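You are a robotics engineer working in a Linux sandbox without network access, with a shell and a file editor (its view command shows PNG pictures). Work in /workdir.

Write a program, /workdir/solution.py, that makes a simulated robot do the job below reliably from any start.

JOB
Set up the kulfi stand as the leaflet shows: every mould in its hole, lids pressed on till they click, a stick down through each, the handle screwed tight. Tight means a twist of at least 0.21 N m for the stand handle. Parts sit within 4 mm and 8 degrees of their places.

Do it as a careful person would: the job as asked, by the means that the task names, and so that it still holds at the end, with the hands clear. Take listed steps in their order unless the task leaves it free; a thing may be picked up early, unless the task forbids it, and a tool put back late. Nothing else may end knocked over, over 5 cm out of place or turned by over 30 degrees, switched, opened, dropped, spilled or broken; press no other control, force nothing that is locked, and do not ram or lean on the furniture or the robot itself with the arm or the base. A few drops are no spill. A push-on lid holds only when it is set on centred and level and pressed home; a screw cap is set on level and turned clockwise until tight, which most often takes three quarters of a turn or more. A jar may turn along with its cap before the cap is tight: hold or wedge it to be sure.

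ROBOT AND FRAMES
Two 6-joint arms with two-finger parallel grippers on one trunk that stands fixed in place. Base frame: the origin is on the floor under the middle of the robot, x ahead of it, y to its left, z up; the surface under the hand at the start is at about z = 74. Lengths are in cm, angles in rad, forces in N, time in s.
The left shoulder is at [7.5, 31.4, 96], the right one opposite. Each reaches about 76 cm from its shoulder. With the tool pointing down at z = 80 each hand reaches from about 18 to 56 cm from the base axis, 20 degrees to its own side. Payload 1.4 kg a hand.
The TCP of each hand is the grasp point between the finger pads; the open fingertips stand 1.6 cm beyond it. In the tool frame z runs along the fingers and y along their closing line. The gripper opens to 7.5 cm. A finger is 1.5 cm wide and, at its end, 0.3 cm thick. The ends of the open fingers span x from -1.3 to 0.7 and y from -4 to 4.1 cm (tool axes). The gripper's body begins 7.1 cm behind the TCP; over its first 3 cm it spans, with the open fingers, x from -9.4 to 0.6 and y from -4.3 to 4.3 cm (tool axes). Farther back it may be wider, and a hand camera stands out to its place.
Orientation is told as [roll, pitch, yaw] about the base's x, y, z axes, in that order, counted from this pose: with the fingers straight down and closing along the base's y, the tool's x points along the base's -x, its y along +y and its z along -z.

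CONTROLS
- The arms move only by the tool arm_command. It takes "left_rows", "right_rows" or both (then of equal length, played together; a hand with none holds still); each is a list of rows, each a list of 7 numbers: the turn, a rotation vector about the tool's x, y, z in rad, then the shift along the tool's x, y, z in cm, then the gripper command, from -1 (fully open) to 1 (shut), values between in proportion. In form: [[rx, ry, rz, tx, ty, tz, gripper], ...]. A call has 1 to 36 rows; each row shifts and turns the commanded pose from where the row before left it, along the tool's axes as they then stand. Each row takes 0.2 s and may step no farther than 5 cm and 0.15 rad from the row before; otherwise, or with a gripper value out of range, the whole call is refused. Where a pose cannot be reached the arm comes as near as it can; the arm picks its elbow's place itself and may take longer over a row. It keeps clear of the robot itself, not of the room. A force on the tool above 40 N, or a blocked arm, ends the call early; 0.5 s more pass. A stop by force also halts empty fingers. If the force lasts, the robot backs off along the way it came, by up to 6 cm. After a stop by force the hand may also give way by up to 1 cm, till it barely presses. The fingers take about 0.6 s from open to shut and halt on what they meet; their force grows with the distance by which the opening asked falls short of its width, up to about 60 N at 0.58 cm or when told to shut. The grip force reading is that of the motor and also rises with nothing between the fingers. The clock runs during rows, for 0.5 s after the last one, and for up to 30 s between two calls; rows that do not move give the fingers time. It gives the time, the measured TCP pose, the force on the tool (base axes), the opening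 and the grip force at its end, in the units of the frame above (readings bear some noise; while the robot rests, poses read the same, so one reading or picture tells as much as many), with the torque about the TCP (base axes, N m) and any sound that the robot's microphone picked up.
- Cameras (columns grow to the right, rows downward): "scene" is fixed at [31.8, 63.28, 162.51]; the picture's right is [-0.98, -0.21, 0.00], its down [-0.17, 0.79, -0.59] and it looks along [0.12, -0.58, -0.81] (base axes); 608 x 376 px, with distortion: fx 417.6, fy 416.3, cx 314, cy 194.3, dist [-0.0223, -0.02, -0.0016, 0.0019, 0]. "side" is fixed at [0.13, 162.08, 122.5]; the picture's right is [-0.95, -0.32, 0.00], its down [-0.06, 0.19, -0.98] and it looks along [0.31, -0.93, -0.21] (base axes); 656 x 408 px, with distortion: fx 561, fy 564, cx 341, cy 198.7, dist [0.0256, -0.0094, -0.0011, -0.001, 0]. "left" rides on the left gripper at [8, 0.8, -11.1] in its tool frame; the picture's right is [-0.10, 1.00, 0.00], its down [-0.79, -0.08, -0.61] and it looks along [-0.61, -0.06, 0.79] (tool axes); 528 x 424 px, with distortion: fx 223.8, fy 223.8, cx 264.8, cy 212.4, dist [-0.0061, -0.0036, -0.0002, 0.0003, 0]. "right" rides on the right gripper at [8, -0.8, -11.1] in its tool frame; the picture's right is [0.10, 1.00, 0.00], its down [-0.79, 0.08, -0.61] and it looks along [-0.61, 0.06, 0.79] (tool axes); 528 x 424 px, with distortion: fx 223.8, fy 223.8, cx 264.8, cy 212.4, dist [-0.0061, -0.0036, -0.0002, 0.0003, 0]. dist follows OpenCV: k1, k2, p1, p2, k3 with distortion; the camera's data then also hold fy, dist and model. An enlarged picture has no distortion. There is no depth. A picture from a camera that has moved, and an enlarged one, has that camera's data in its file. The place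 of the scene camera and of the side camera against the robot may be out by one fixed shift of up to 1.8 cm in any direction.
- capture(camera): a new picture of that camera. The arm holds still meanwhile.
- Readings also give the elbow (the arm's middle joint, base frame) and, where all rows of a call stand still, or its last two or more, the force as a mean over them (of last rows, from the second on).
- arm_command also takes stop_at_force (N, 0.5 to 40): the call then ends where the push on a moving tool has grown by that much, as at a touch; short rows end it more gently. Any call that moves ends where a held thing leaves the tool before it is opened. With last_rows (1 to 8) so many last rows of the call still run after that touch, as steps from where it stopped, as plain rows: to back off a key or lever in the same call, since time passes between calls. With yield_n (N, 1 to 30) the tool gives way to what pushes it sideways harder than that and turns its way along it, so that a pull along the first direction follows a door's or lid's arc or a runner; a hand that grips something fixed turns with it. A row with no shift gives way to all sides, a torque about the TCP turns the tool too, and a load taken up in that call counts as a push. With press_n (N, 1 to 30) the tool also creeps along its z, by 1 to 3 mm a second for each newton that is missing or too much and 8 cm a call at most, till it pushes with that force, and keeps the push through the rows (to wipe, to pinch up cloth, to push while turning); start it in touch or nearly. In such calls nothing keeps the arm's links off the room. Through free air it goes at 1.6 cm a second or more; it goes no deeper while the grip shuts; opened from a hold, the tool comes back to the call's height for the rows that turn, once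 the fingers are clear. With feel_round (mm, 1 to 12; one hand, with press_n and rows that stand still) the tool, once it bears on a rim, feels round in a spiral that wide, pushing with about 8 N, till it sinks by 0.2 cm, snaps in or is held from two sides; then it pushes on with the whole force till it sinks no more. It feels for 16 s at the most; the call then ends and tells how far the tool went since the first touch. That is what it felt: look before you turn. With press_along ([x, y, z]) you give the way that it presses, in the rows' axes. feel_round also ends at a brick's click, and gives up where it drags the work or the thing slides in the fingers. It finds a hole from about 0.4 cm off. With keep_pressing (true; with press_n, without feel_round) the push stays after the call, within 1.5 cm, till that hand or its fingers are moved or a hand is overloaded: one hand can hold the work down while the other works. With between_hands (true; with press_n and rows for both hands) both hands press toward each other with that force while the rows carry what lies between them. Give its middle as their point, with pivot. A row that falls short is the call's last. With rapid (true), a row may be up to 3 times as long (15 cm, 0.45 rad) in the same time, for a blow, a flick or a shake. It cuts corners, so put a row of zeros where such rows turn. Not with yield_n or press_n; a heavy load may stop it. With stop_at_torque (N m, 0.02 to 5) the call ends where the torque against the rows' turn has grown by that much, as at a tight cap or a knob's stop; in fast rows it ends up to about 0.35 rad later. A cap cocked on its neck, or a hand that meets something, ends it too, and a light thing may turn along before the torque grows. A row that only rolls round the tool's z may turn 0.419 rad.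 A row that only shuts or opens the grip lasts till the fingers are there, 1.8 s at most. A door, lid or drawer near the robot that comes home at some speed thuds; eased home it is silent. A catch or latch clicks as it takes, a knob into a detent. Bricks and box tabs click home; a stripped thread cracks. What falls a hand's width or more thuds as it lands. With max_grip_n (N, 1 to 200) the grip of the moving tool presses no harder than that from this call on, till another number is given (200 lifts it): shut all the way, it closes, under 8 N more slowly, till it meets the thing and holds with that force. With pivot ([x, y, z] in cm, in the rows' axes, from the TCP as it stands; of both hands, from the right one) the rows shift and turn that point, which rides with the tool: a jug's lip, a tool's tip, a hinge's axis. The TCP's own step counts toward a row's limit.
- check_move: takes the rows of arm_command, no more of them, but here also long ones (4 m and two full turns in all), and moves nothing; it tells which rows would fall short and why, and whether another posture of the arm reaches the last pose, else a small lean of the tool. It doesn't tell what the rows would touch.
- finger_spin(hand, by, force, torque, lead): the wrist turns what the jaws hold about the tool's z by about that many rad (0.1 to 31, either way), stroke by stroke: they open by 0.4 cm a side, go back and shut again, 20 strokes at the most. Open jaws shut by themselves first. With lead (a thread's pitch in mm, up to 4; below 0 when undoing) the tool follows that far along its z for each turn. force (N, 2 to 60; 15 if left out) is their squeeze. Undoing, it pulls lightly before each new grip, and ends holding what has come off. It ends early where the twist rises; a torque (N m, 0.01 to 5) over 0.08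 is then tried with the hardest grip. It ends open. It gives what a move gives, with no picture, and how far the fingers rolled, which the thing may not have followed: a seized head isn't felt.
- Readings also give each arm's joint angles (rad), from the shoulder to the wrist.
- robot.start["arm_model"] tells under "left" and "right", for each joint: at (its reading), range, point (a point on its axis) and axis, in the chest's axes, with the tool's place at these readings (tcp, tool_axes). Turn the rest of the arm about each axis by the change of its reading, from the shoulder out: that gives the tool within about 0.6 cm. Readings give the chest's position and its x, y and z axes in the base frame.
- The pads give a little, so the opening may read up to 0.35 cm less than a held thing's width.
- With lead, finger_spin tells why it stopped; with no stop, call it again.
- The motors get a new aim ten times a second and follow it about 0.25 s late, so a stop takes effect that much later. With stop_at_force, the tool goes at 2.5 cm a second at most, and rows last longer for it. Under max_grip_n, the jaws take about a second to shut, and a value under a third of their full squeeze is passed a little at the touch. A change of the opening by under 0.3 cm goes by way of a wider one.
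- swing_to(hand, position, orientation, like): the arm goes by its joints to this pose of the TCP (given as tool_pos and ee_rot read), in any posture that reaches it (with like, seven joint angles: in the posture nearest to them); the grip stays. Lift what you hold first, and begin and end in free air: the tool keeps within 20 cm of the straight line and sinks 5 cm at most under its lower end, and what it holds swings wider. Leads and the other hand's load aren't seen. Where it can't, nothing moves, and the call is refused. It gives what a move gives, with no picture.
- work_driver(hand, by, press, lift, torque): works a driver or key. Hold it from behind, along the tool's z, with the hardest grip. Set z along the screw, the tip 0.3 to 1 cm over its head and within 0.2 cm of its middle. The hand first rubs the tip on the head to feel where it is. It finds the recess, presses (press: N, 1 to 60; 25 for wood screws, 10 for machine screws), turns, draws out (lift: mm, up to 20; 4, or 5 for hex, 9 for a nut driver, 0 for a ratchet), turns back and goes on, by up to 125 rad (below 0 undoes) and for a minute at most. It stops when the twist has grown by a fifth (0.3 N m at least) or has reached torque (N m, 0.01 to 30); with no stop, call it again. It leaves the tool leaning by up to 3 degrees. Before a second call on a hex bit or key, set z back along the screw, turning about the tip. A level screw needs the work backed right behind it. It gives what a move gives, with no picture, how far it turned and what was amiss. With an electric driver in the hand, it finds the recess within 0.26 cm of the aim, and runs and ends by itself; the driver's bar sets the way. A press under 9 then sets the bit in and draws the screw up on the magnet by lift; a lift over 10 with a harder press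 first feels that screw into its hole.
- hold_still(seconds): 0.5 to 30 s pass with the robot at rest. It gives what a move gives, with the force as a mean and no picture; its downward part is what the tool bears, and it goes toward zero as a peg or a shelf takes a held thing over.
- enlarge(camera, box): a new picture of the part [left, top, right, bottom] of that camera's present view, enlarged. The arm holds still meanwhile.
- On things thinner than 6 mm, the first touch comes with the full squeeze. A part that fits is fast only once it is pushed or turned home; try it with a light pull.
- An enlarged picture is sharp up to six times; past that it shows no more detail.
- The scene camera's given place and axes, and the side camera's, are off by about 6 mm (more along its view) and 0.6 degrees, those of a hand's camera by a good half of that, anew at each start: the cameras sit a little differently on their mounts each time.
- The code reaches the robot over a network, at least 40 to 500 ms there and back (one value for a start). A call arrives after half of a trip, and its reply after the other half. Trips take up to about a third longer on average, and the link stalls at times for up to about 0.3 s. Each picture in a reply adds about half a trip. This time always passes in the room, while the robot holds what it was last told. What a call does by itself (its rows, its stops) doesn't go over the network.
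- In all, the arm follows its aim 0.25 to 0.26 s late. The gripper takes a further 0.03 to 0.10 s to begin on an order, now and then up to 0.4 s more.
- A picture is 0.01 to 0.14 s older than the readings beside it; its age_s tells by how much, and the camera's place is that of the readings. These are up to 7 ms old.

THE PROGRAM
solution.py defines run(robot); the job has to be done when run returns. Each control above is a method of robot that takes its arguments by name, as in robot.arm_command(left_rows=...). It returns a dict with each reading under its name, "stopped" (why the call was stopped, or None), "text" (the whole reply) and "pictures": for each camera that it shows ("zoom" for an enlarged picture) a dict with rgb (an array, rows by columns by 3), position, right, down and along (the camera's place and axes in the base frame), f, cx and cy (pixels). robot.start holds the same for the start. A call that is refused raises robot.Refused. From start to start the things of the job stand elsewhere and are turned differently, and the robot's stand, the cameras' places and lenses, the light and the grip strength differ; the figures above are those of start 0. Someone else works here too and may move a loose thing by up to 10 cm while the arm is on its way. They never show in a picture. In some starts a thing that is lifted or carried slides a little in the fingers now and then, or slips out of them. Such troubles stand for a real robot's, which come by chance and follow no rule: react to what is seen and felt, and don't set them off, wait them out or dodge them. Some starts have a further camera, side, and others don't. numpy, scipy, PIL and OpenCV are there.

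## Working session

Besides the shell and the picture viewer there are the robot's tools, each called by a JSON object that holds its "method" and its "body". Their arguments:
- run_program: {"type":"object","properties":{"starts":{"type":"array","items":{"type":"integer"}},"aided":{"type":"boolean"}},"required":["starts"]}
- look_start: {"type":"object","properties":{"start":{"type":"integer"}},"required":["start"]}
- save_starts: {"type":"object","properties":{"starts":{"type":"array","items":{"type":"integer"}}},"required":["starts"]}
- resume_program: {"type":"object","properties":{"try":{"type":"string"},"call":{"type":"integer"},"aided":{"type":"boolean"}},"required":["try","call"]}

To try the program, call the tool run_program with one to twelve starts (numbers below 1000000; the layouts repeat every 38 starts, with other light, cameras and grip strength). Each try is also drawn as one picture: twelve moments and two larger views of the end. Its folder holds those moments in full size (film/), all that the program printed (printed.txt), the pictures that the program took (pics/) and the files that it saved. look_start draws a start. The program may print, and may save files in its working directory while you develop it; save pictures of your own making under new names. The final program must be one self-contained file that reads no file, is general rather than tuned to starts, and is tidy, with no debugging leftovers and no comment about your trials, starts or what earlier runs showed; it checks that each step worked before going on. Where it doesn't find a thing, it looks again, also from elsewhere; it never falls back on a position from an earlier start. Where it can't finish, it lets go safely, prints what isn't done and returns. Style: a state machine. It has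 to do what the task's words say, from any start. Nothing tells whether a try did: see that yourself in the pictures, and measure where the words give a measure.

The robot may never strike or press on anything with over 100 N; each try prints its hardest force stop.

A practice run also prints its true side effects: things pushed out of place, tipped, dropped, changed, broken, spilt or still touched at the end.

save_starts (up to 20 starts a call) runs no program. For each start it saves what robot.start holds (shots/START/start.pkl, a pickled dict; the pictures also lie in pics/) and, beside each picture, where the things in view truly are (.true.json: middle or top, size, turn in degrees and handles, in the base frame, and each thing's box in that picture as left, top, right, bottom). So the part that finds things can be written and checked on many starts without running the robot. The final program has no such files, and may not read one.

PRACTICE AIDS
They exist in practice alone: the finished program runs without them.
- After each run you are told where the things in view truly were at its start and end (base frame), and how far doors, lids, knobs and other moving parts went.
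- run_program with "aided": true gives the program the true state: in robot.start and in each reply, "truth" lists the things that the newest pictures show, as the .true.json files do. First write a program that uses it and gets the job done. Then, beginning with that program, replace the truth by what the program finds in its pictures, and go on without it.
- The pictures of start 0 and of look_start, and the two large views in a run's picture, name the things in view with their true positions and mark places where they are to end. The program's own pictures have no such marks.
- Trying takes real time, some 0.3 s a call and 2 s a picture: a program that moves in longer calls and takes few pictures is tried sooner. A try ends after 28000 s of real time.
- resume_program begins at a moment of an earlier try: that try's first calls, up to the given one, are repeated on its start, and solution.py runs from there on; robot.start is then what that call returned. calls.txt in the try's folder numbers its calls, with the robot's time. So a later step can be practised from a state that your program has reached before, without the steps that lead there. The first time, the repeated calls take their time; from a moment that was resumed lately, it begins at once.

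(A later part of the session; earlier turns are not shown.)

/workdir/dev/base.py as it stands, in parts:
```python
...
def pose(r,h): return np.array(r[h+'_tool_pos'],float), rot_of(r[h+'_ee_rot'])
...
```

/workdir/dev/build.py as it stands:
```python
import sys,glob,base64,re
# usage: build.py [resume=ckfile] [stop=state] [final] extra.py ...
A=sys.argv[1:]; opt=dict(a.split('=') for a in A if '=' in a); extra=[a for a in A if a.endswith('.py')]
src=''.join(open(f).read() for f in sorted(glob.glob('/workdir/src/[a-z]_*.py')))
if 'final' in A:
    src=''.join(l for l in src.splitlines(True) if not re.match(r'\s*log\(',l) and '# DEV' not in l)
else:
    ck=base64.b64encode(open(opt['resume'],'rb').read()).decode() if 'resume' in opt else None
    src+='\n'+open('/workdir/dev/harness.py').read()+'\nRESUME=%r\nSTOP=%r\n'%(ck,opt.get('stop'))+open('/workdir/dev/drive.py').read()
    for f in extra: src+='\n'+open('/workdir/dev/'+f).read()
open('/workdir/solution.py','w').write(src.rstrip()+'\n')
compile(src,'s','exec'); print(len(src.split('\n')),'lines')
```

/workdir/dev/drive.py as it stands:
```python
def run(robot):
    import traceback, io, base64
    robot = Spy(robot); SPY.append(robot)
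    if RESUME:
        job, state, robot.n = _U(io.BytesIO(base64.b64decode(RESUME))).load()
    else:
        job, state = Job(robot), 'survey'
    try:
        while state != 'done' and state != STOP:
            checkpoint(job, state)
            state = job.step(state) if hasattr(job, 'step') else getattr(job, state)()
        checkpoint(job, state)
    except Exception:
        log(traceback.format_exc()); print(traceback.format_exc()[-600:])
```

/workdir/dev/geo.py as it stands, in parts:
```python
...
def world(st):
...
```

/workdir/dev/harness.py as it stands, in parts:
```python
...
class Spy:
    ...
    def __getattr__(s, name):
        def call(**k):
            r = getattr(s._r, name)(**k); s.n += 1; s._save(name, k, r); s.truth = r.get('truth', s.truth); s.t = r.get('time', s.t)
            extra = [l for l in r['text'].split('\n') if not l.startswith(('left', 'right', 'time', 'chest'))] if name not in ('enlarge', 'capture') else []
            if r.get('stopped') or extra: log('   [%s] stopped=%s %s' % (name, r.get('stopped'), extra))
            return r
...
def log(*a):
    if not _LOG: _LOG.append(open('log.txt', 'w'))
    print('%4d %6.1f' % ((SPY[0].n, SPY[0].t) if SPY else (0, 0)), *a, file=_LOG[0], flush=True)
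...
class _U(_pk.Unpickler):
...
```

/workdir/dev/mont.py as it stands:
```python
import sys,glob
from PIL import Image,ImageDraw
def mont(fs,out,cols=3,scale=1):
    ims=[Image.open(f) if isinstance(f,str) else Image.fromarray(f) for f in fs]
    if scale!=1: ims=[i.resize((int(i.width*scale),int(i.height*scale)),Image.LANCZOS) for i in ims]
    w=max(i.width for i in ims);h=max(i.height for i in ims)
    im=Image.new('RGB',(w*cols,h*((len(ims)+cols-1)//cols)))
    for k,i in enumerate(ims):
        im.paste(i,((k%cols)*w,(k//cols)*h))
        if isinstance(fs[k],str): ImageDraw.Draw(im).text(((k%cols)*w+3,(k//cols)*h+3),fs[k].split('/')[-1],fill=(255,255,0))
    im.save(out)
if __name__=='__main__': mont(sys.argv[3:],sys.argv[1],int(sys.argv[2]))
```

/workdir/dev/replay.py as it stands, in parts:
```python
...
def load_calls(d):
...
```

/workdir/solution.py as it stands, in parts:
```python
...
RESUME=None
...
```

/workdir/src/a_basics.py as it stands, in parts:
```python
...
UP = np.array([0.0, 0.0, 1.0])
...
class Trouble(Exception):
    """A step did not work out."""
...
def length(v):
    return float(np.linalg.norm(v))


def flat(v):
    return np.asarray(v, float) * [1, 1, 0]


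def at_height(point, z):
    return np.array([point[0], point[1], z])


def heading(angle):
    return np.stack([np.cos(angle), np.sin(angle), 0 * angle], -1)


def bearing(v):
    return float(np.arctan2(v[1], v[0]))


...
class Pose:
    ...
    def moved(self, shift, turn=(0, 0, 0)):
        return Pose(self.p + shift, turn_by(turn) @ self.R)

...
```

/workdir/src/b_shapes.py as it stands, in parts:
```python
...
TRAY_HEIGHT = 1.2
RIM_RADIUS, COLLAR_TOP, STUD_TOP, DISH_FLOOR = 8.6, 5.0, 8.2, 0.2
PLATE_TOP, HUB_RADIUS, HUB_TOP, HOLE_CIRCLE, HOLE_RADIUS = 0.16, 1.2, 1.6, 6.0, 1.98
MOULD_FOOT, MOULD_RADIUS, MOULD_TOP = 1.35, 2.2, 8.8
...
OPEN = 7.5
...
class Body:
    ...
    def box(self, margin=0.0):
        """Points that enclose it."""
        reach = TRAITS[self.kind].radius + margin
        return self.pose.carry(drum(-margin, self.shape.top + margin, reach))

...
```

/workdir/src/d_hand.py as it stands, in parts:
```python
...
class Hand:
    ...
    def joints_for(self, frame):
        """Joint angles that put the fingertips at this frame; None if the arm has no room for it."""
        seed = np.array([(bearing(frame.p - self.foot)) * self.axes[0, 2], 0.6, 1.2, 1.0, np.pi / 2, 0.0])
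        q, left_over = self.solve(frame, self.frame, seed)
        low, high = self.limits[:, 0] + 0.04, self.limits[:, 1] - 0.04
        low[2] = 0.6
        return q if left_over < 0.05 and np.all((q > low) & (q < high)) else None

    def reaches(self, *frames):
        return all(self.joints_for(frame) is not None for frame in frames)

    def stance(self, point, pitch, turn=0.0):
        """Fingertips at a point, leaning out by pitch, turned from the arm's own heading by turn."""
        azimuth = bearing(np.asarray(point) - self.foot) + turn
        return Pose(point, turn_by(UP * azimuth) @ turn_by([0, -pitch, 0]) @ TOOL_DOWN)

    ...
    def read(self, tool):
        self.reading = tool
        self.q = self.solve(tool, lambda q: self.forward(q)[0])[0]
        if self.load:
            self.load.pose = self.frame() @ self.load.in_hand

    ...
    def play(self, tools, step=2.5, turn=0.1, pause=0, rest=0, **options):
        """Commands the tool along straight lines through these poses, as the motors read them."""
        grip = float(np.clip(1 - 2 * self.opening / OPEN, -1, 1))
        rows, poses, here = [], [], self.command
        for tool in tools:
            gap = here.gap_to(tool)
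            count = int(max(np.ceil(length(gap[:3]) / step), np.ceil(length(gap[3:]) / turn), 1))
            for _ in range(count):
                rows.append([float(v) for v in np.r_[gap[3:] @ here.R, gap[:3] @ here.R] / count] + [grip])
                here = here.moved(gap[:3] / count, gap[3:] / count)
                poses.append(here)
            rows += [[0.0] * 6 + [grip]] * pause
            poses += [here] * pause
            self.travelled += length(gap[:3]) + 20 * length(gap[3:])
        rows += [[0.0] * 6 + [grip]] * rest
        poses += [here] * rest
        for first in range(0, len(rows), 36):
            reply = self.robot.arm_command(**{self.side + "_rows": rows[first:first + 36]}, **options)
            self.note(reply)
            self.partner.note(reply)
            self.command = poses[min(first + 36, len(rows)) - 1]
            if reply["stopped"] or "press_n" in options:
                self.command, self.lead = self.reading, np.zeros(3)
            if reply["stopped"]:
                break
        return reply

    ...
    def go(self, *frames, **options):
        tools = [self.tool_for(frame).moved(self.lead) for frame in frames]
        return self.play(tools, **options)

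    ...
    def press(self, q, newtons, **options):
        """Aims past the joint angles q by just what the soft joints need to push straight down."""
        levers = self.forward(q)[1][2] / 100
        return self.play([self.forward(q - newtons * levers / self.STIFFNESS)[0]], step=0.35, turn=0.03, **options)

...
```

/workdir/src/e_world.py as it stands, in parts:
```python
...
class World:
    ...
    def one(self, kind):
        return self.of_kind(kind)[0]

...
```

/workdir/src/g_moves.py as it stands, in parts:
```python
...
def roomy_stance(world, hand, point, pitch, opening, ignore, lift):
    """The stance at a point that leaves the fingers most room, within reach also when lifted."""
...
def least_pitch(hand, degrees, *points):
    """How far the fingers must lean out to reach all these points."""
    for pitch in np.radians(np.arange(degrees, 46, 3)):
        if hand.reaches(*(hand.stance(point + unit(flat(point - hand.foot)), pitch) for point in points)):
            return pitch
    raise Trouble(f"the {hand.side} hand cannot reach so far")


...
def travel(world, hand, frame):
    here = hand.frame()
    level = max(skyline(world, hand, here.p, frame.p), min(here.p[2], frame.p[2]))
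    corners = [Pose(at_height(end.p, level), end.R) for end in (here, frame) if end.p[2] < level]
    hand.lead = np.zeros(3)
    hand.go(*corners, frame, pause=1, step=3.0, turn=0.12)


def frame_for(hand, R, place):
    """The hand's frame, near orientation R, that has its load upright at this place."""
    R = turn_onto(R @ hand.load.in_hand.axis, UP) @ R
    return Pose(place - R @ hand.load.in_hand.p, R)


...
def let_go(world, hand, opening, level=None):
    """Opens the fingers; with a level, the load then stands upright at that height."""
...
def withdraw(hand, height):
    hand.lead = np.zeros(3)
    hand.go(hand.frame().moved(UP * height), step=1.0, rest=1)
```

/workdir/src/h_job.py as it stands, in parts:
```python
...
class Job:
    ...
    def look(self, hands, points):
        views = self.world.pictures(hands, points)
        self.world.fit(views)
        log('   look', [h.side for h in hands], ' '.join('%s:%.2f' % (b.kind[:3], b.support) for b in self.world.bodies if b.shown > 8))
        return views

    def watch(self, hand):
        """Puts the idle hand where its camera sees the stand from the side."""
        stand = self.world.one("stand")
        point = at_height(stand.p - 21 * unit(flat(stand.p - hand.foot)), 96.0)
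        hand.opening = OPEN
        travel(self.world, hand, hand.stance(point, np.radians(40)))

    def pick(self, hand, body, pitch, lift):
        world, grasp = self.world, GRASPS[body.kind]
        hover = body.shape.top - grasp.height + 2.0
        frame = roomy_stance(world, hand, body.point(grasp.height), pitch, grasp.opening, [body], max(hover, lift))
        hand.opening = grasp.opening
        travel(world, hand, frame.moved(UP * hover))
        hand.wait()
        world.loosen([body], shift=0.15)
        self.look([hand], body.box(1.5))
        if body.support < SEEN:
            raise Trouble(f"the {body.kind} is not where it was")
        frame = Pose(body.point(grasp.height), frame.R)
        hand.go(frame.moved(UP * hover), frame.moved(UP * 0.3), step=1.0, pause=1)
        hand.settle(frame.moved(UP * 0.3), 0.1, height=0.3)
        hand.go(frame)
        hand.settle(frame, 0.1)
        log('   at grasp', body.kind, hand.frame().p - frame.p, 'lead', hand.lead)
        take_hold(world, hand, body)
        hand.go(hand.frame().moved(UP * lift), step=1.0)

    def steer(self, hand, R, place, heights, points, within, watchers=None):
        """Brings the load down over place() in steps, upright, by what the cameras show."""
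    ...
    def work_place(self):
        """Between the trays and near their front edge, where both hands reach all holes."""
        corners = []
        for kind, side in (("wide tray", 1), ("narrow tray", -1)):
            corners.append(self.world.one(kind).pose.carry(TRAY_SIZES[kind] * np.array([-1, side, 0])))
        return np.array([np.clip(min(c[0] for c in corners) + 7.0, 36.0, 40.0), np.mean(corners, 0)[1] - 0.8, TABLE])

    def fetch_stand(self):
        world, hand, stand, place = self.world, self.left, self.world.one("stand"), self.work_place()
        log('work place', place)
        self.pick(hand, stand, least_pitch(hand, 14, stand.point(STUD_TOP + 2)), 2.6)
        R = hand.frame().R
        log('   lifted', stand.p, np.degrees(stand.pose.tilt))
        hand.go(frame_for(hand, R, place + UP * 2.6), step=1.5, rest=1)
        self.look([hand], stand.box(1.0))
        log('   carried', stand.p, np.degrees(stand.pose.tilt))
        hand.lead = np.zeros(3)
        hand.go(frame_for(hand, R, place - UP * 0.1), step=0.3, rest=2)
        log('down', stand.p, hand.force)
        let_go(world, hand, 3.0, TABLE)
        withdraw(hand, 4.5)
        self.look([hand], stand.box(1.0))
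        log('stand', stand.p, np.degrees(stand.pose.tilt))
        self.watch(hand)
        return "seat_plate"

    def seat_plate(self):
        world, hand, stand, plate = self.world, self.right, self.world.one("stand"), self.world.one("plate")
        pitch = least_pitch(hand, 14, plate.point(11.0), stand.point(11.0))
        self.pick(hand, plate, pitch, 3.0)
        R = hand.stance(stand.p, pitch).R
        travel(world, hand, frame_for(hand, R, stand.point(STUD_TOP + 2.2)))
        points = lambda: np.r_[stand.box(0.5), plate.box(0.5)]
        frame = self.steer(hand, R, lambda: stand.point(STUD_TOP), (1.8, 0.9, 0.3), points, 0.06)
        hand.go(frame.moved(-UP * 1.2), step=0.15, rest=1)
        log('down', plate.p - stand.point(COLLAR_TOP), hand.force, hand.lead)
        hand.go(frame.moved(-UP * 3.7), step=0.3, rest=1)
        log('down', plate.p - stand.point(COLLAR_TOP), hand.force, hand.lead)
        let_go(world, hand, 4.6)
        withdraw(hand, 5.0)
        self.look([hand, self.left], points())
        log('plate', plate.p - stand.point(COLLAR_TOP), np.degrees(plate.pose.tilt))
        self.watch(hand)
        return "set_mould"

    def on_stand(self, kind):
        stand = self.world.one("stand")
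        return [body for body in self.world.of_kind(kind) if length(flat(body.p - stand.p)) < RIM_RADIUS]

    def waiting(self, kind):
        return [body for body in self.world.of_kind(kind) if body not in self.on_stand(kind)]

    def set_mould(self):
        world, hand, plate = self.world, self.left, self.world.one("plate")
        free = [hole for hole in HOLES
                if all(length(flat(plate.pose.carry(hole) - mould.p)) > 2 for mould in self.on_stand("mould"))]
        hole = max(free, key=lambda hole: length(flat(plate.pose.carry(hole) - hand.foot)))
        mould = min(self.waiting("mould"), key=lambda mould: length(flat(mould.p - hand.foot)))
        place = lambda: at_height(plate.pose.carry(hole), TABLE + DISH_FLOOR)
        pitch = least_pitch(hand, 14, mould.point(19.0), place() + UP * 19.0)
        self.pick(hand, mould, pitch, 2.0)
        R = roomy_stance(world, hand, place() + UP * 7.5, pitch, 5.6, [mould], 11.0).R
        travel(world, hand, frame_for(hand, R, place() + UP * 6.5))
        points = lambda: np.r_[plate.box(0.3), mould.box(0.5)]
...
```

```bash
cd /workdir/runs/013_start12; grep -v "try " log.txt | cut -c1-170 | tail -n +16 | grep -v look
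```

```text
  18   32.2 == STATE fetch_stand
  18   32.2 work place [36.83  5.15 74.  ]
  27   43.9    at grasp stand [ 0.02  0.   -0.02] lead [-0.04 -0.17 -0.14]
  28   46.8    grip stand 0.74 36.3
  29   48.0    lifted [50.62  5.34 74.89] 2.406691110848209
  31   50.7    carried [35.85  5.87 74.95] 2.771003298952432
  32   53.8 down [36.18  5.68 73.82] [0.5 0.5 0.4]
  35   57.2 stand [36.2   5.65 74.  ] 0.035067278340896436
  36   59.6 == STATE seat_plate
  42   67.1    at grasp plate [0.03 0.01 0.01] lead [-0.14  0.02 -0.26]
  43   69.8    grip plate 2.3 35.4
  47   75.0    steer plate [-0.29 -0.33  1.54] tilt 0.6 in hand [-0.04  0.02  0.43] lead [0. 0. 0.]
  52   78.7    steer plate [0.05 0.01 0.91] tilt 0.6 in hand [-0.04  0.02  0.43] lead [0.34 0.33 0.56]
  57   82.3    steer plate [ 0.06 -0.01  0.37] tilt 0.9 in hand [-0.04  0.02  0.43] lead [0.27 0.38 0.67]
  66   89.7    steer plate [ 0.02 -0.05  0.18] tilt 1.0 in hand [-0.04  0.02  0.43] lead [0.19 0.31 0.52]
  67   92.9 down [ 0.07 -0.03  2.23] [ 0.3  0.4 -0.9] [0.19 0.31 0.52]
  68   95.7 down [ 0.11 -0.06  0.3 ] [1.4 2.2 1.7] [0.19 0.31 0.52]
  72   99.3 plate [ 0.04 -0.03  0.34] 0.17871136999464207
  73  102.3 == STATE set_mould
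  76  105.5 Traceback (most recent call last):
  File "solution.py", line 1261, in run
    state = job.step(state) if hasattr(job, 'step') else getattr(job, state)()
                                                         ~~~~~~~~~~~~~~~~~~~^^
  File "solution.py", line 1171, in set_mould
    self.pick(hand, mould, pitch, 2.0)
    ~~~~~~~~~^^^^^^^^^^^^^^^^^^^^^^^^^
  File "solution.py", line 1077, in pick
    raise Trouble(f"the {body.kind} is not where it was")
<run_path>.Trouble: the mould is not where it was
```

```bash
cd /workdir/runs/013_start12; tail -12 log.txt | head -3 | cut -c1-200; python ../../dev/mont.py ../../pics/a.png 1 ov/0072.jpg ov/0076.jpg; ls film
```

```text
  76  105.5    look ['left'] nar:0.89 mou:0.55 mou:0.45 mou:0.60 mou:0.46 mou:0.70 mou:0.45
  76  105.5 Traceback (most recent call last):
  File "solution.py", line 1261, in run
00_0s.png
01_15s.png
02_20s.png
03_32s.png
04_47s.png
05_54s.png
06_65s.png
07_71s.png
08_82s.png
09_93s.png
10_99s.png
11_106s.png
```

View /workdir/pics/a.png

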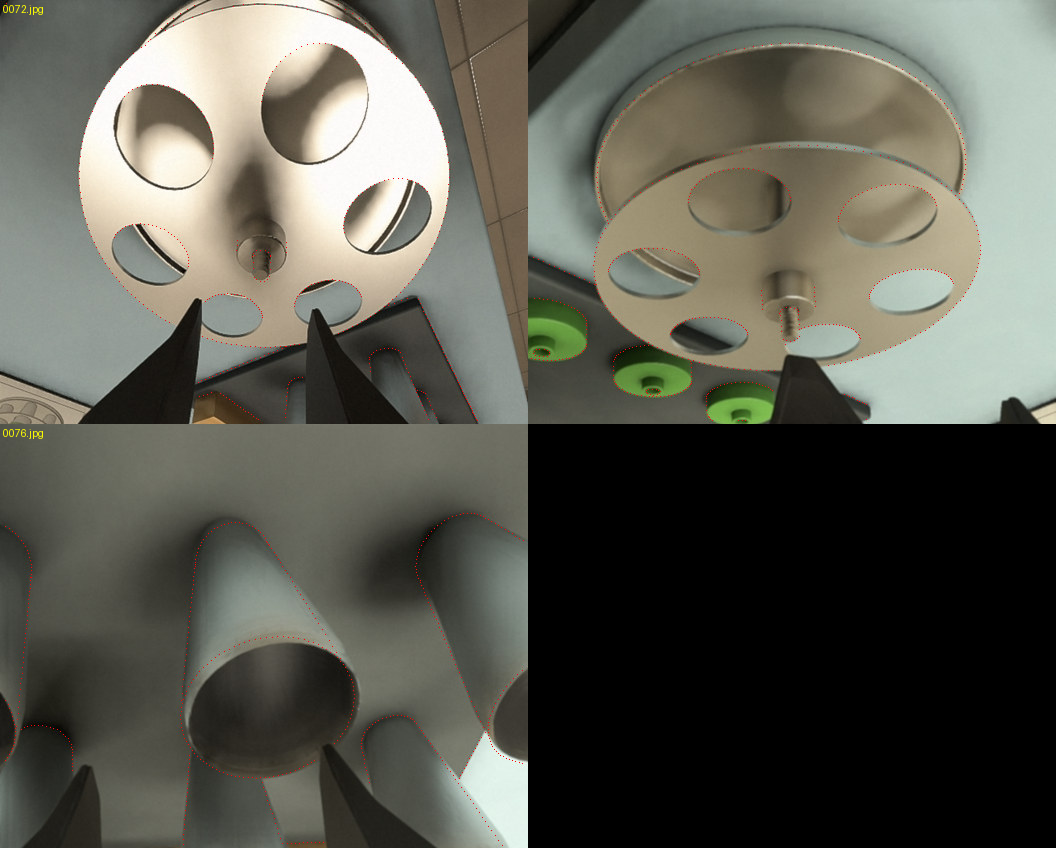

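```bash
cd /workdir/dev; export OMP_NUM_THREADS=1; python fric.py ../runs/013_start12 | grep -E "^ (3[4-6]|7[0-9]) "; python - <<'E'
import sys; sys.path.insert(0,'/workdir/dev')
from replay import *
C=load_calls('/workdir/runs/013_start12')
for n in (74,75): print(C[n][2]['text'][:700]); print(len(C[n][1]['left_rows']))
E
```

```text
 34 cmd-read mrad [   0.7   -6.5   -9.1   12.9    0.6   -0.6] moved [  -2.2  -72.2  -70.1   99.0   -1.1   -0.9] mm [   0.4   -0.5    4.4]
 36 cmd-read mrad [ -19.5 -213.1    8.2  148.5  -26.5  -38.1] moved [ -25.1  -99.0   99.0   99.0  -53.1  -99.0] mm [ -27.1   21.3   16.3]
 74 cmd-read mrad [ -60.3 -123.9   75.0    8.5  -52.9  -72.0] moved [ -99.0   99.0  -99.0  -99.0   66.2   65.4] mm [ -17.6   12.4   18.4]
 75 cmd-read mrad [ -61.0 -128.2   81.0    6.7  -53.1  -72.8] moved [   0.7    4.3   -6.1    1.8    0.2    0.7] mm [ -18.9   12.6   18.3]
 70 cmd-read mrad [   2.0  -12.2    9.5   -6.4    0.3    2.1] moved [  -2.9  -43.7  -99.0   99.0   -0.4   -2.9] mm [  -0.8    0.6    3.1]
 73 cmd-read mrad [  -6.3   -1.5    3.5   -2.5   -9.2  -10.1] moved [  10.8  -99.0   99.0  -99.0   14.0   15.1] mm [   0.3   -0.5   -0.7]
time: 104.8
left_tool_pos: [38.35, 30.69, 85.53]
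left_ee_rot: [-0.002, -0.225, 0.173]
left_contact_force: [-4.9, -0.4, -0.3]
left_ft_torque: [-0.01, -0.05, -0.03]
left_gripper_width: 6.2
left_grip_force: 0.1
left_joint angles: [-0.024, 0.262, 0.0, 2.025, 0.632, 1.602, 0.145]
left_elbow: [14.8, 30.21, 121.51]
right_tool_pos: [22.3, -10.74, 98.17]
right_ee_rot: [-0.024, -0.751, 0.914]
right_contact_force: [0.5, 1.4, 0.5]
right_ft_torque: [0.02, 0.0, -0.03]
right_gripper_width: 7.49
right_grip_force: 0.1
right_joint angles: [0.873, -0.611, 0.0, 2.377, 0.625, 1.566, -0.031]
right_elbow: [-2.5, -40.11, 117.59]
left joints allow a turn about the tool's z of: [2.269, -1.92]
chest position: [0.01, -
9
time: 105.5
left_tool_pos: [38.48, 30.67, 85.54]
left_ee_rot: [-0.002, -0.225, 0.173]
left_contact_force: [-2.0, -0.3, 0.9]
left_mean force: [-2.1, -0.1, 0.48]
left_ft_torque: [-0.06, 0.01, -0.02]
left_gripper_width: 6.2
left_grip_force: 0.1
left_joint angles: [-0.024, 0.267, 0.0, 2.019, 0.634, 1.602, 0.145]
left_elbow: [14.89, 30.2, 121.49]
right_tool_pos: [22.3, -10.74, 98.17]
right_ee_rot: [-0.024, -0.751, 0.914]
right_contact_force: [1.0, 1.0, 0.3]
right_mean force: [0.18, 0.99, 0.45]
right_ft_torque: [0.01, 0.01, 0.01]
right_gripper_width: 7.49
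right_grip_force: 0.1
right_joint angles: [0.871, -0.611, 0.0, 2.377, 0.625, 1.566, -0.031]
right_elbow: [-2.5, -40.11, 117.59]
left joints allo
1
```

View /workdir/runs/013_start12/film/11_106s.png

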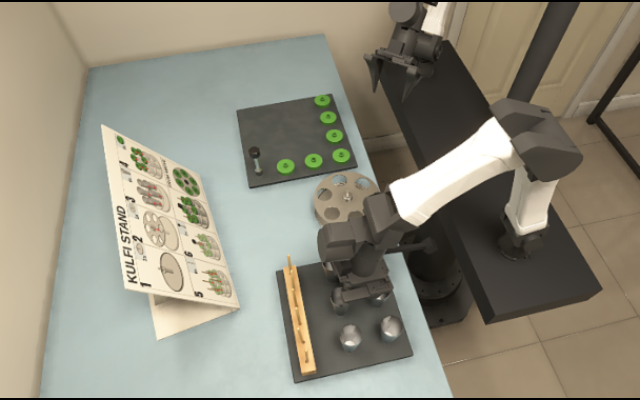

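```bash
cd /workdir/dev; python - <<'E'
import sys; sys.path.insert(0,'/workdir/dev')
from replay import *
C=load_calls('/workdir/runs/013_start12')
print(C[36][2]['text']); print({k:v for k,v in C[36][2].items() if k not in('text','truth')}); print(C[0][2]['arm_model']['left']['range'])
E
```

```text
time: 59.6
left_tool_pos: [22.21, 16.58, 95.77]
left_ee_rot: [-0.096, -0.656, -0.548]
left_contact_force: [2.7, -0.1, 3.5]
left_ft_torque: [0.01, 0.07, -0.09]
left_gripper_width: 7.49
left_grip_force: 0.0
left_joint angles: [0.649, -0.721, 0.0, 2.47, 0.731, 1.536, 0.079]
left_elbow: [-6.3, 39.31, 115.8]
left hand out of reach, approached as far as the arm can: row 8 (row 8: the arm would meet the robot's body; short by 0.8 cm and 0.017 rad)
right_tool_pos: [30.81, -22.62, 99.98]
right_ee_rot: [-0.016, -0.473, 0.339]
right_contact_force: [0.5, 0.3, 0.5]
right_ft_torque: [-0.01, 0.0, 0.01]
right_gripper_width: 7.49
right_grip_force: 0.0
right_joint angles: [0.291, -0.319, 0.0, 2.039, 0.949, 1.566, -0.042]
right_elbow: [-0.01, -31.81, 121.08]
left joints allow a turn about the tool's z of: [2.443, -2.094]
chest position: [0.01, -0.01, 96.0]
chest axes: [[1.0, 0.0, 0.0], [0.0, 1.0, 0.0], [0.0, 0.0, 1.0]]
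{'stopped': None, 'time': 59.6, 'left_tool_pos': [22.21, 16.58, 95.77], 'left_ee_rot': [-0.096, -0.656, -0.548], 'left_contact_force': [2.7, -0.1, 3.5], 'left_ft_torque': [0.01, 0.07, -0.09], 'left_gripper_width': 7.49, 'left_grip_force': 0.0, 'left_joint angles': [0.649, -0.721, 0.0, 2.47, 0.731, 1.536, 0.079], 'left_elbow': [-6.3, 39.31, 115.8], 'left hand out of reach, approached as far as the arm can': "row 8 (row 8: the arm would meet the robot's body; short by 0.8 cm and 0.017 rad)", 'right_tool_pos': [30.81, -22.62, 99.98], 'right_ee_rot': [-0.016, -0.473, 0.339], 'right_contact_force': [0.5, 0.3, 0.5], 'right_ft_torque': [-0.01, 0.0, 0.01], 'right_gripper_width': 7.49, 'right_grip_force': 0.0, 'right_joint angles': [0.291, -0.319, 0.0, 2.039, 0.949, 1.566, -0.042], 'right_elbow': [-0.01, -31.81, 121.08], "left joints allow a turn about the tool's z of": [2.443, -2.094], 'chest position': [0.01, -0.01, 96.0], 'chest axes': [[1.0, 0.0, 0.0], [0.0, 1.0, 0.0], [0.0, 0.0, 1.0]], 'pictures': {}}
[[-2.58309, 3.01942], [-1.53589, 2.05949], [0.0, 0.0], [0.03491, 3.05433], [-1.53589, 1.53589], [0.03491, 3.10669], [-2.05949, 2.05949]]
```

```bash
cd /workdir; python - <<'E'
p='/workdir/src/d_hand.py'; s=open(p).read()
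s=s.replace('''            if reply["stopped"] or "press_n" in options:
                self.command, self.lead = self.reading, np.zeros(3)
            if reply["stopped"]:
                break
''','''            cut_short = reply["stopped"] or "out of reach" in reply["text"]
            if cut_short or "press_n" in options:
                self.command, self.lead = self.reading, np.zeros(3)
            if cut_short:
                break
''')
s=s.replace("        low[2] = 0.6\n","        low[1:3] = -0.45, 0.6\n")
open(p,'w').write(s)
p='/workdir/src/h_job.py'; s=open(p).read()
a=s.index("    def watch("); b=s.index("    def pick(")
s=s[:a]+'''    def watch(self, hand):
        """Puts the idle hand where its camera sees the stand from the side."""
        stand = self.world.one("stand")
        hand.opening = OPEN
        for aside in np.radians([15, 25, 35, 45]) * -np.sign(hand.foot[1]):
            azimuth = bearing(stand.p - hand.foot) + aside
            point = at_height(stand.p - 22 * heading(azimuth), 96.0)
            frame = hand.stance(point, np.radians(40), azimuth - bearing(point - hand.foot))
            if hand.reaches(frame):
                log('   watch', hand.side, point, np.degrees(aside), hand.joints_for(frame))
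                return travel(self.world, hand, frame)
        raise Trouble(f"the {hand.side} hand finds no place to watch from")

'''+s[b:]
s=s.replace("for c in corners) + 7.0, 36.0, 40.0)","for c in corners) + 8.0, 37.0, 40.0)")
open(p,'w').write(s)
p='/workdir/dev/harness.py'; s=open(p).read()
s=s.replace("if not l.startswith(('left', 'right', 'time', 'chest'))]","if not l.startswith(('left_', 'right_', 'time', 'chest', 'left joints allow', 'right joints allow'))]")
open(p,'w').write(s)
p='/workdir/src/b_shapes.py'; s=open(p).read()
s=s.replace("8.6, 5.0, 8.2, 0.2","8.6, 5.2, 8.2, 0.2")
open(p,'w').write(s)
E
python dev/build.py resume=runs/013_start12/ck/0018_fetch_stand.pkl
```

```text
1272 lines
```

{"method": "resume_program", "body": {"try": "013_start12", "call": 18, "aided": true}}

```text
start 12: the program ran to its end; ended at 273 s after 184 calls; force stops 0; side effects: none; picture: runs/014_start12/film.png
truly, at the start (base frame, cm): kulfi stand middle [52.2, 4.2, 78.1], turned -90.0 degrees; holder plate middle [52.5, -28.9, 76.0], turned -75.0 degrees; kulfi mould middle [36.5, 40.2, 79.6], turned -90.0 degrees; kulfi mould middle [36.5, 32.0, 79.6], turned -90.0 degrees; kulfi mould middle [36.5, 23.8, 79.6], turned -90.0 degrees; kulfi mould middle [45.0, 40.2, 79.6], turned -90.0 degrees; kulfi mould middle [45.0, 32.0, 79.6], turned -90.0 degrees; kulfi mould middle [45.0, 23.8, 79.6], turned -90.0 degrees; bamboo stick middle [54.3, 42.2, 81.7], turned -90.0 degrees; bamboo stick middle [54.7, 38.0, 81.7], turned -90.0 degrees; bamboo stick middle [54.5, 34.0, 81.7], turned -90.0 degrees; bamboo stick middle [54.5, 30.0, 81.7], turned -90.0 degrees; bamboo stick middle [54.3, 26.0, 81.7], turned -90.0 degrees; bamboo stick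 middle [54.3, 22.2, 81.7], turned -90.0 degrees; mould lid middle [34.6, -11.6, 76.2], turned -89.0 degrees; mould lid middle [34.7, -19.4, 76.2], turned -89.0 degrees
truly, at the end (base frame, cm): kulfi stand middle [38.0, 4.7, 78.1], turned -90.0 degrees; holder plate middle [38.0, 4.8, 80.0], turned -25.0 degrees; kulfi mould middle [42.8, 8.2, 78.7], turned -160.0 degrees; kulfi mould middle [43.5, 2.3, 78.7], turned -132.0 degrees; kulfi mould middle [38.6, -1.2, 78.7], turned -133.0 degrees; kulfi mould middle [32.7, 7.2, 78.7], turned -156.0 degrees; kulfi mould middle [33.1, 1.3, 78.7], turned -141.0 degrees; kulfi mould middle [37.5, 10.7, 78.7], turned -113.0 degrees; bamboo stick middle [54.3, 42.2, 81.7], turned -90.0 degrees; bamboo stick middle [54.7, 38.0, 81.7], turned -90.0 degrees; bamboo stick middle [54.5, 34.0, 81.7], turned -90.0 degrees; bamboo stick middle [54.5, 30.0, 81.7], turned -90.0 degrees; bamboo stick middle [54.3, 25.9, 81.7], turned -90.0 degrees; bamboo stick middle [54.3, 22.2, 81.7], turned -90.0 degrees; mould lid middle [34.6, -11.6, 76.2], turned -89.0 degrees; mould lid middle [34.7, -19.4, 76.2], turned -89.0 degrees
```

```bash
cd /workdir/runs/; d=$(ls -d 0* | tail -1); cd $d; echo $d; grep -v "try " log.txt | cut -c1-170 | grep -v look
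```

```text
014_start12
  18    0.0 == STATE fetch_stand
  18    0.0 work place [37.83  5.15 74.  ]
  24   41.0    at grasp stand [-0.01  0.02 -0.06] lead [-0.15 -0.22 -0.4 ]
  25   43.8    grip stand 0.74 49.6
  26   45.1    lifted [50.37  5.3  74.9 ] 2.511986137852247
  28   47.9    carried [36.48  5.81 74.76] 2.5727301828633924
  29   50.7 down [37.18  5.49 73.88] [-0.6 -0.2  1. ]
  32   54.1 stand [37.19  5.45 73.99] 0.03318119462190336
  32   54.1    watch left [27.27 25.09 96.  ] -25.0 [-0.14 -0.43  2.25  1.04  0.89 -1.08]
  33   57.4 == STATE seat_plate
  39   64.8    at grasp plate [-0.02 -0.04 -0.02] lead [-0.18 -0.02 -0.28]
  40   67.6    grip plate 2.3 35.0
  44   72.7    steer plate [-0.36 -0.42  1.46] tilt 0.4 in hand [-0.05  0.02  0.44] lead [0. 0. 0.]
  51   78.4    steer plate [ 0.04 -0.08  0.97] tilt 0.8 in hand [-0.05  0.02  0.44] lead [0.24 0.45 0.56]
  55   81.1    steer plate [ 0.01 -0.06  0.18] tilt 0.8 in hand [-0.05  0.02  0.44] lead [0.14 0.36 0.31]
  62   86.5    steer plate [ 0.   -0.04  0.35] tilt 0.8 in hand [-0.05  0.02  0.44] lead [0.18 0.52 0.61]
  63   90.0 down [ 0.03 -0.08  2.03] [-0.9 -1.3 -1.5] [0.18 0.52 0.61]
  64   92.6 down [ 0.04 -0.06  0.1 ] [-0.3 -0.4  1.9] [0.18 0.52 0.61]
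  68   96.3 plate [ 0.04 -0.12  0.09] 0.08295293254227186
  68   96.3    watch right [ 31.02 -15.62  96.  ] 25.0 [ 0.25 -0.27  2.15  0.8   0.97 -0.96]
  69   99.4 == STATE set_mould
  75  107.1    at grasp mould [-0.04 -0.04 -0.04] lead [-0.08  0.09 -0.18]
  76  110.5    grip mould 4.33 18.0
  80  116.0    steer mould [-0.05  0.11  6.53] tilt 1.0 in hand [-0.04  0.    7.22] lead [0. 0. 0.]
  83  119.0    steer mould [-0.18 -0.12  1.92] tilt 0.2 in hand [-0.03  0.01  7.22] lead [0. 0. 0.]
  87  121.4    steer mould [-0.16 -0.08  1.84] tilt 0.3 in hand [-0.02  0.01  7.22] lead [ 0.12 -0.01 -0.01]
  91  123.9    steer mould [-0.05  0.11  1.73] tilt 0.4 in hand [-0.02  0.01  7.22] lead [ 0.21  0.06 -0.04]
  92  126.7 down [0.16 0.04 0.06] [-0.5  0.3  0. ] [ 0.21  0.06 -0.04]
  96  130.0 mould [0.06 0.03 0.12] 0.30458265882434044
  96  130.0 == STATE set_mould
 102  138.1    at grasp mould [-0.03  0.03 -0.  ] lead [ 0.03  0.   -0.13]
 103  141.4    grip mould 4.25 17.8
 107  146.4    steer mould [0.01 0.11 6.71] tilt 0.2 in hand [-0.02  0.    7.19] lead [0. 0. 0.]
 110  149.3    steer mould [0.06 0.03 1.99] tilt 0.2 in hand [-0.   -0.    7.17] lead [0. 0. 0.]
 111  152.0 down [ 0.09 -0.05  0.14] [-0.4  0.9  1.2] [0. 0. 0.]
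 115  155.4 mould [-0.04 -0.08  0.11] 0.7126887849229395
 115  155.4 == STATE set_mould
 121  164.5    at grasp mould [-0.01 -0.03 -0.03] lead [ 0.05  0.   -0.15]
 122  167.7    grip mould 4.29 18.2
 126  173.1    steer mould [-0.08  0.28  6.81] tilt 0.7 in hand [0.09 0.03 7.28] lead [0. 0. 0.]
 130  177.3    steer mould [-0.02  0.1   1.69] tilt 0.6 in hand [0.09 0.03 7.28] lead [-0.07 -0.08 -0.22]
 131  180.0 down [ 0.24 -0.06  0.05] [ 1.7 -0.9  3.6] [-0.07 -0.08 -0.22]
 135  183.2 mould [-0.06  0.02  0.12] 0.27062217420091855
 135  183.2 == STATE set_mould
 141  191.1    at grasp mould [ 0.08  0.04 -0.03] lead [ 0.02 -0.14 -0.21]
 142  194.4    grip mould 4.33 17.0
 146  200.0    steer mould [-0.3   0.17  6.61] tilt 0.9 in hand [ 0.17 -0.02  7.22] lead [0. 0. 0.]
 149  203.1    steer mould [-0.1   0.08  1.89] tilt 0.3 in hand [ 0.17 -0.01  7.21] lead [0. 0. 0.]
 150  205.8 down [0.08 0.05 0.05] [-3.4  2.6  0.7] [0. 0. 0.]
 154  209.2 mould [ 0.05 -0.01  0.09] 0.22508921257339726
 154  209.2 == STATE set_mould
 162  220.1    at grasp mould [-0.04  0.01 -0.11] lead [ 0.12  0.1  -0.13]
 163  223.5    grip mould 4.29 17.6
 167  228.1    steer mould [-0.24  0.17  6.71] tilt 0.7 in hand [ 0.1  -0.03  7.37] lead [0. 0. 0.]
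 171  232.1    steer mould [-0.15  0.02  1.77] tilt 0.1 in hand [ 0.1  -0.03  7.37] lead [ 0.03 -0.05 -0.24]
 172  234.8 down [ 0.11 -0.07  0.02] [-0.1 -0.7  1.8] [ 0.03 -0.05 -0.24]
 176  238.2 mould [-0.04 -0.09  0.1 ] 0.788684921835115
 176  238.2 == STATE set_mould
 182  246.9    at grasp mould [ 0.02  0.07 -0.  ] lead [ 0.08 -0.08 -0.4 ]
 183  250.2    grip mould 4.21 18.4
 187  255.8    steer mould [-0.23  0.31  6.75] tilt 1.1 in hand [0.12 0.04 7.13] lead [0. 0. 0.]
 190  259.1    steer mould [-0.    0.17  1.96] tilt 0.4 in hand [0.13 0.05 7.12] lead [0. 0. 0.]
 196  263.6    steer mould [ 0.04 -0.07  1.93] tilt 0.3 in hand [0.14 0.05 7.12] lead [ 0.16 -0.17  0.06]
 197  266.4 down [ 0.21 -0.08  0.08] [-0.8  0.4  0.5] [ 0.16 -0.17  0.06]
 201  269.8 mould [ 0.11 -0.1   0.1 ] 0.678911359511107
 201  269.8    watch left [27.44 25.07 96.  ] -25.0 [-0.13 -0.44  2.25  1.03  0.9  -1.05]
 202  272.8 == STATE done
```

```bash
cd /workdir; python - <<'E'
p='/workdir/src/b_shapes.py'; s=open(p).read()
s=s.replace("8.6, 5.2, 8.2, 0.2","8.6, 5.2, 8.2, 0.3")
open(p,'w').write(s)
p='/workdir/src/h_job.py'; s=open(p).read()
s=s.replace('''        self.watch(hand)
        return "done"
''','''        self.watch(hand)
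        return "press_lid"

    def bare(self, kind, holders):
        return [holder for holder in holders
                if all(length(flat(holder.point(holder.shape.top) - body.p)) > 2 for body in self.on_stand(kind))]

    def press_lid(self):
        world, hand = self.world, self.right
        mould = max(self.bare("lid", self.on_stand("mould")), key=lambda mould: length(flat(mould.p - hand.foot)))
        lid = min(self.waiting("lid"), key=lambda lid: length(flat(lid.p - hand.foot)))
        place = lambda: mould.point(MOULD_TOP)
        pitch = least_pitch(hand, 14, lid.point(12.0), place() + UP * 4.0)
        self.pick(hand, lid, pitch, 2.0)
        R = roomy_stance(world, hand, place() - UP * 0.5, pitch, 5.8, [mould, lid], 4.0).R
        travel(world, hand, frame_for(hand, R, place() + UP * 2.2))
        points = lambda: np.r_[mould.box(0.5), lid.box(1.0)]
        frame = self.steer(hand, R, place, (2.0, 1.0, 0.35), points, 0.07)
        for z in (0.2, 0.5, 0.8):
            hand.go(frame.moved(-UP * z), step=0.15, rest=3)
            log('down', lid.p - place(), hand.reply['right_mean force'], hand.lead)
        self.look([hand, hand.partner], points())
        log('set', lid.p - place(), np.degrees(lid.pose.tilt))
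        q = hand.q.copy()
        for newtons in (4, 8, 12, 16, 20, 24, 28):
            reply = hand.press(q, newtons, rest=3)
            log('press', newtons, lid.p - place(), hand.reply['right_mean force'], np.degrees(lid.pose.tilt))
            if "click" in reply["text"]:
                break
        hand.press(hand.q, 0, rest=2)
        self.look([hand, hand.partner], points())
        log('pressed', lid.p - place(), np.degrees(lid.pose.tilt))
        let_go(world, hand, 5.8)
        withdraw(hand, 4.0)
        self.look([hand, hand.partner], points())
        log('lid', lid.p - place(), np.degrees(lid.pose.tilt))
        if len(self.waiting("lid")) > 4:
            return "press_lid"
        self.watch(hand)
        return "done"
''')
open(p,'w').write(s)
E
cat > dev/restate.py <<'E'
E
sed -i 's/        job, state, robot.n = _U(io.BytesIO(base64.b64decode(RESUME))).load()/        job, state, robot.n = _U(io.BytesIO(base64.b64decode(RESUME))).load(); state = STATE or state/' dev/drive.py
sed -i "s/'\\\\nRESUME=%r\\\\nSTOP=%r\\\\n'%(ck,opt.get('stop'))/'\\\\nRESUME=%r\\\\nSTOP=%r\\\\nSTATE=%r\\\\n'%(ck,opt.get('stop'),opt.get('state'))/" dev/build.py; grep RESUME dev/build.py
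cat > dev/last.sh <<'E'
cd /workdir/runs/; d=${2:-$(ls -d [0-9]* | tail -1)}; cd $d; echo $d; grep -vE "try |${1:-look}" log.txt | cut -c1-190
E
python dev/build.py resume=runs/014_start12/ck/0202_done.pkl state=press_lid; tail -3 runs/014_start12/calls.txt
```

```text
    src+='\n'+open('/workdir/dev/harness.py').read()+'\nRESUME=%r\nSTOP=%r\nSTATE=%r\n'%(ck,opt.get('stop'),opt.get('state'))+open('/workdir/dev/drive.py').read()
1311 lines
200 269.9 s enlarge
201 270.0 s enlarge
202 272.8 s arm_command
```

{"method": "resume_program", "body": {"try": "014_start12", "call": 202, "aided": true}}

```text
start 12: the program ran to its end; ended at 404 s after 95 calls; force stops 0; side effects: kulfi mould3 on the floor; kulfi mould4 on the floor; picture: runs/015_start12/film.png
truly, at the start (base frame, cm): kulfi stand middle [52.2, 4.2, 78.1], turned -90.0 degrees; holder plate middle [52.5, -28.9, 76.0], turned -75.0 degrees; kulfi mould middle [36.5, 40.2, 79.6], turned -90.0 degrees; kulfi mould middle [36.5, 32.0, 79.6], turned -90.0 degrees; kulfi mould middle [36.5, 23.8, 79.6], turned -90.0 degrees; kulfi mould middle [45.0, 40.2, 79.6], turned -90.0 degrees; kulfi mould middle [45.0, 32.0, 79.6], turned -90.0 degrees; kulfi mould middle [45.0, 23.8, 79.6], turned -90.0 degrees; bamboo stick middle [54.3, 42.2, 81.7], turned -90.0 degrees; bamboo stick middle [54.7, 38.0, 81.7], turned -90.0 degrees; bamboo stick middle [54.5, 34.0, 81.7], turned -90.0 degrees; bamboo stick middle [54.5, 30.0, 81.7], turned -90.0 degrees; bamboo stick middle [54.3, 26.0, 81.7], turned -90.0 degrees; bamboo stick middle [54.3, 22.2, 81.7], turned -90.0 degrees; mould lid middle [34.6, -11.6, 76.2], turned -89.0 degrees; mould lid middle [34.7, -19.4, 76.2], turned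 -89.0 degrees
truly, at the end (base frame, cm): kulfi stand middle [39.4, 10.5, 78.1], turned -89.0 degrees; holder plate middle [41.6, 16.4, 77.4], turned -56.0 degrees; kulfi mould middle [45.9, 7.9, 76.5], turned 41.0 degrees; kulfi mould middle [12.0, 12.2, 6.3], turned 53.0 degrees; kulfi mould middle [36.3, -6.0, 75.7], turned 82.0 degrees; kulfi mould middle [63.3, -15.4, 1.8], turned -103.0 degrees; kulfi mould middle [25.8, 4.0, 1.8], turned -118.0 degrees; kulfi mould middle [20.1, -9.0, 6.3], turned 80.0 degrees; bamboo stick middle [54.7, 41.9, 81.7], turned -90.0 degrees; bamboo stick middle [54.5, 38.1, 81.7], turned -90.0 degrees; bamboo stick middle [54.5, 34.1, 81.7], turned -90.0 degrees; bamboo stick middle [54.5, 30.1, 81.7], turned -90.0 degrees; bamboo stick middle [54.5, 26.1, 81.7], turned -90.0 degrees; bamboo stick middle [54.5, 22.1, 81.7], turned -90.0 degrees; mould lid middle [34.6, -11.6, 76.2], turned -89.0 degrees; mould lid middle [34.7, -19.4, 76.2], turned -89.0 degrees
```

```bash
bash /workdir/dev/last.sh zzz
```

```text
015_start12
 202    0.0 == STATE press_lid
 205  277.3    look ['right'] lid:0.90 lid:0.86 lid:0.88
 208  281.5    at grasp lid [-0.04 -0.06  0.01] lead [-0.08  0.08 -0.11]
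 209  284.1    grip lid 4.88 27.6
 213  289.5    look ['right', 'left'] lid:0.61 lid:0.39 pla:0.05 wid:0.27 sta:-0.26 nar:0.71 mou:0.01 mou:0.08 mou:-0.00 mou:-0.06 mou:0.10 mou:0.09 sti:0.42
 213  289.5    steer lid [ 0.1  -0.44  1.69] tilt 0.4 in hand [-0.09 -0.03  0.56] lead [0. 0. 0.]
 214  291.5    [arm_command] stopped=None ['heard: thud, thud']
 222  297.5    look ['right', 'left'] lid:0.52 lid:0.39 pla:0.05 wid:0.17 sta:-0.28 nar:0.82 mou:0.04 mou:0.10 mou:0.04 mou:-0.05 mou:0.04 sti:0.21
 222  297.5    steer lid [-0.01  0.    1.05] tilt 0.4 in hand [-0.1  -0.04  0.57] lead [-0.21  0.16 -0.04]
 226  300.2    look ['right', 'left'] lid:0.61 lid:0.43 pla:0.07 wid:0.17 sta:-0.29 nar:0.75 mou:0.05 mou:0.13 mou:0.03 mou:0.01 mou:0.00 sti:-0.15
 226  300.2    steer lid [ 0.02 -0.02  0.3 ] tilt 0.2 in hand [-0.1  -0.04  0.57] lead [-0.11  0.16 -0.09]
 227  302.9 down [-0.04 -0.07 -0.37] [1.47, 1.42, 0.55] [-0.11  0.16 -0.09]
 228  304.5 down [-0.04 -0.05 -0.65] [0.31, 0.15, 1.12] [-0.11  0.16 -0.09]
 229  306.1 down [-0.03 -0.08 -0.83] [1.0, 1.25, 0.59] [-0.11  0.16 -0.09]
 231  306.1    look ['right', 'left'] lid:0.65 lid:0.38 pla:0.02 wid:0.20 sta:-0.21 mou:0.04 mou:0.09 mou:0.01 mou:0.11 mou:-0.07
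 231  306.1 set [-0.04 -0.07 -0.83] 0.34847700730779835
 232  309.2 press 4 [-0.52 -0.69 -2.19] [-2.92, -2.75, 0.59] 1.6972895180893122
 233  311.6 press 8 [-1.03 -1.1  -3.33] [-2.13, -2.17, 1.9] 3.5927768655434202
 234  313.9 press 12 [-1.19 -1.19 -3.64] [-0.74, -0.79, 5.54] 3.9710645891450747
 235  316.3 press 16 [-1.39 -1.34 -3.95] [-1.21, -1.11, 8.61] 4.523625728554862
 236  318.7 press 20 [-3.29 -4.08 -7.66] [2.21, 1.31, 3.37] 12.371810808957378
 237  321.1 press 24 [-3.39 -4.17 -7.8 ] [-0.95, -1.97, 7.42] 12.765584121441337
 238  323.5 press 28 [-3.41 -4.16 -7.99] [1.7, 1.02, 10.65] 13.100754484302433
 241  327.7    look ['right', 'left'] pla:0.04 sta:-0.04 mou:0.11 mou:0.05 mou:-0.02 mou:-0.02 mou:-0.10 mou:0.13
 241  327.7 pressed [-2.94 -4.11 -7.92] 12.415195824205766
 245  331.6    look ['right', 'left'] pla:0.02 sta:-0.12 mou:0.05 mou:-0.14 mou:-0.05 mou:0.05 mou:0.17 mou:0.14
 245  331.6 lid [-2.94 -4.11 -7.92] 12.415961508187063
 245  331.6 == STATE press_lid
 248  337.7    look ['right'] lid:0.82 wid:0.82
 254  344.7    at grasp lid [0.01 0.04 0.02] lead [-0.21  0.32 -0.26]
 255  347.5    grip lid 4.84 27.2
 259  353.1    look ['right', 'left'] lid:0.62 lid:0.43 pla:-0.00 wid:0.63 sta:-0.17 nar:0.75 mou:0.09 mou:0.07 mou:-0.01 mou:0.02 mou:-0.17 mou:0.14 sti:0.46
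 259  353.1    steer lid [ 0.13 -0.17  2.1 ] tilt 1.3 in hand [-0.22  0.01  0.36] lead [0. 0. 0.]
 268  361.0    look ['right', 'left'] lid:0.63 lid:0.47 pla:0.01 wid:0.58 sta:-0.19 nar:0.79 mou:0.09 mou:0.09 mou:0.05 mou:-0.02 mou:0.06 sti:0.13
 268  361.0    steer lid [-0.1  -0.    1.12] tilt 0.5 in hand [-0.22  0.01  0.37] lead [-0.06  0.28  0.46]
 277  368.6    look ['right', 'left'] lid:0.64 lid:0.46 pla:-0.02 wid:0.56 sta:-0.13 nar:0.79 mou:0.07 mou:0.09 mou:0.05 mou:-0.02 mou:0.02 sti:-0.19
 277  368.6    steer lid [-0.03 -0.06  0.24] tilt 0.5 in hand [-0.22  0.01  0.37] lead [-0.02  0.22  0.05]
 278  371.1 down [ 0.05  0.05 -0.05] [-1.19, -1.02, 0.25] [-0.02  0.22  0.05]
 279  372.6 down [ 0.05  0.02 -0.46] [0.71, 1.03, 0.9] [-0.02  0.22  0.05]
 280  374.3 down [ 0.1   0.07 -0.6 ] [0.94, 1.44, 1.41] [-0.02  0.22  0.05]
 282  374.3    look ['right', 'left'] lid:0.68 lid:0.45 pla:-0.02 wid:0.46 sta:-0.18 mou:0.12 mou:0.08 mou:0.03 mou:0.06 mou:-0.06
 282  374.3 set [ 0.08  0.01 -0.6 ] 0.4287860142870089
 283  377.4 press 4 [-0.72 -0.95 -2.35] [-1.7, -1.81, 0.11] 3.2840283533879293
 284  379.7 press 8 [-1.45 -1.86 -3.96] [0.51, 0.57, 0.89] 5.972685666023243
 285  382.1 press 12 [-1.86 -2.37 -5.  ] [-0.56, -0.73, 1.17] 7.921685354318564
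 286  384.5 press 16 [-3.   -3.63 -6.77] [1.67, 1.77, 1.33] 11.811731360829684
 287  386.9 press 20 [-3.08 -3.73 -6.95] [-0.15, 0.16, 5.38] 12.122687516260893
 288  389.3 press 24 [-3.12 -3.82 -7.08] [0.42, 0.83, 8.49] 12.800666094103297
 289  391.6 press 28 [-3.22 -3.83 -7.16] [1.97, 3.09, 12.86] 12.698038165296376
 292  396.0    look ['right', 'left'] pla:0.01 sta:-0.00 mou:0.05 mou:0.65 mou:0.01 mou:0.13 mou:-0.15 mou:0.11
 292  396.0 pressed [-2.89 -3.77 -6.96] 12.082983094348464
 296  399.9    look ['right', 'left'] pla:0.02 sta:0.23 mou:-0.00 mou:-0.10 mou:0.11 mou:0.14 mou:-0.07 mou:0.12
 296  399.9 lid [-2.89 -3.78 -6.96] 12.082371300773362
 296  399.9    watch right [ 31.19 -15.61  96.  ] 25.0 [ 0.25 -0.27  2.15  0.8   0.97 -0.95]
 297  403.7 == STATE done
```

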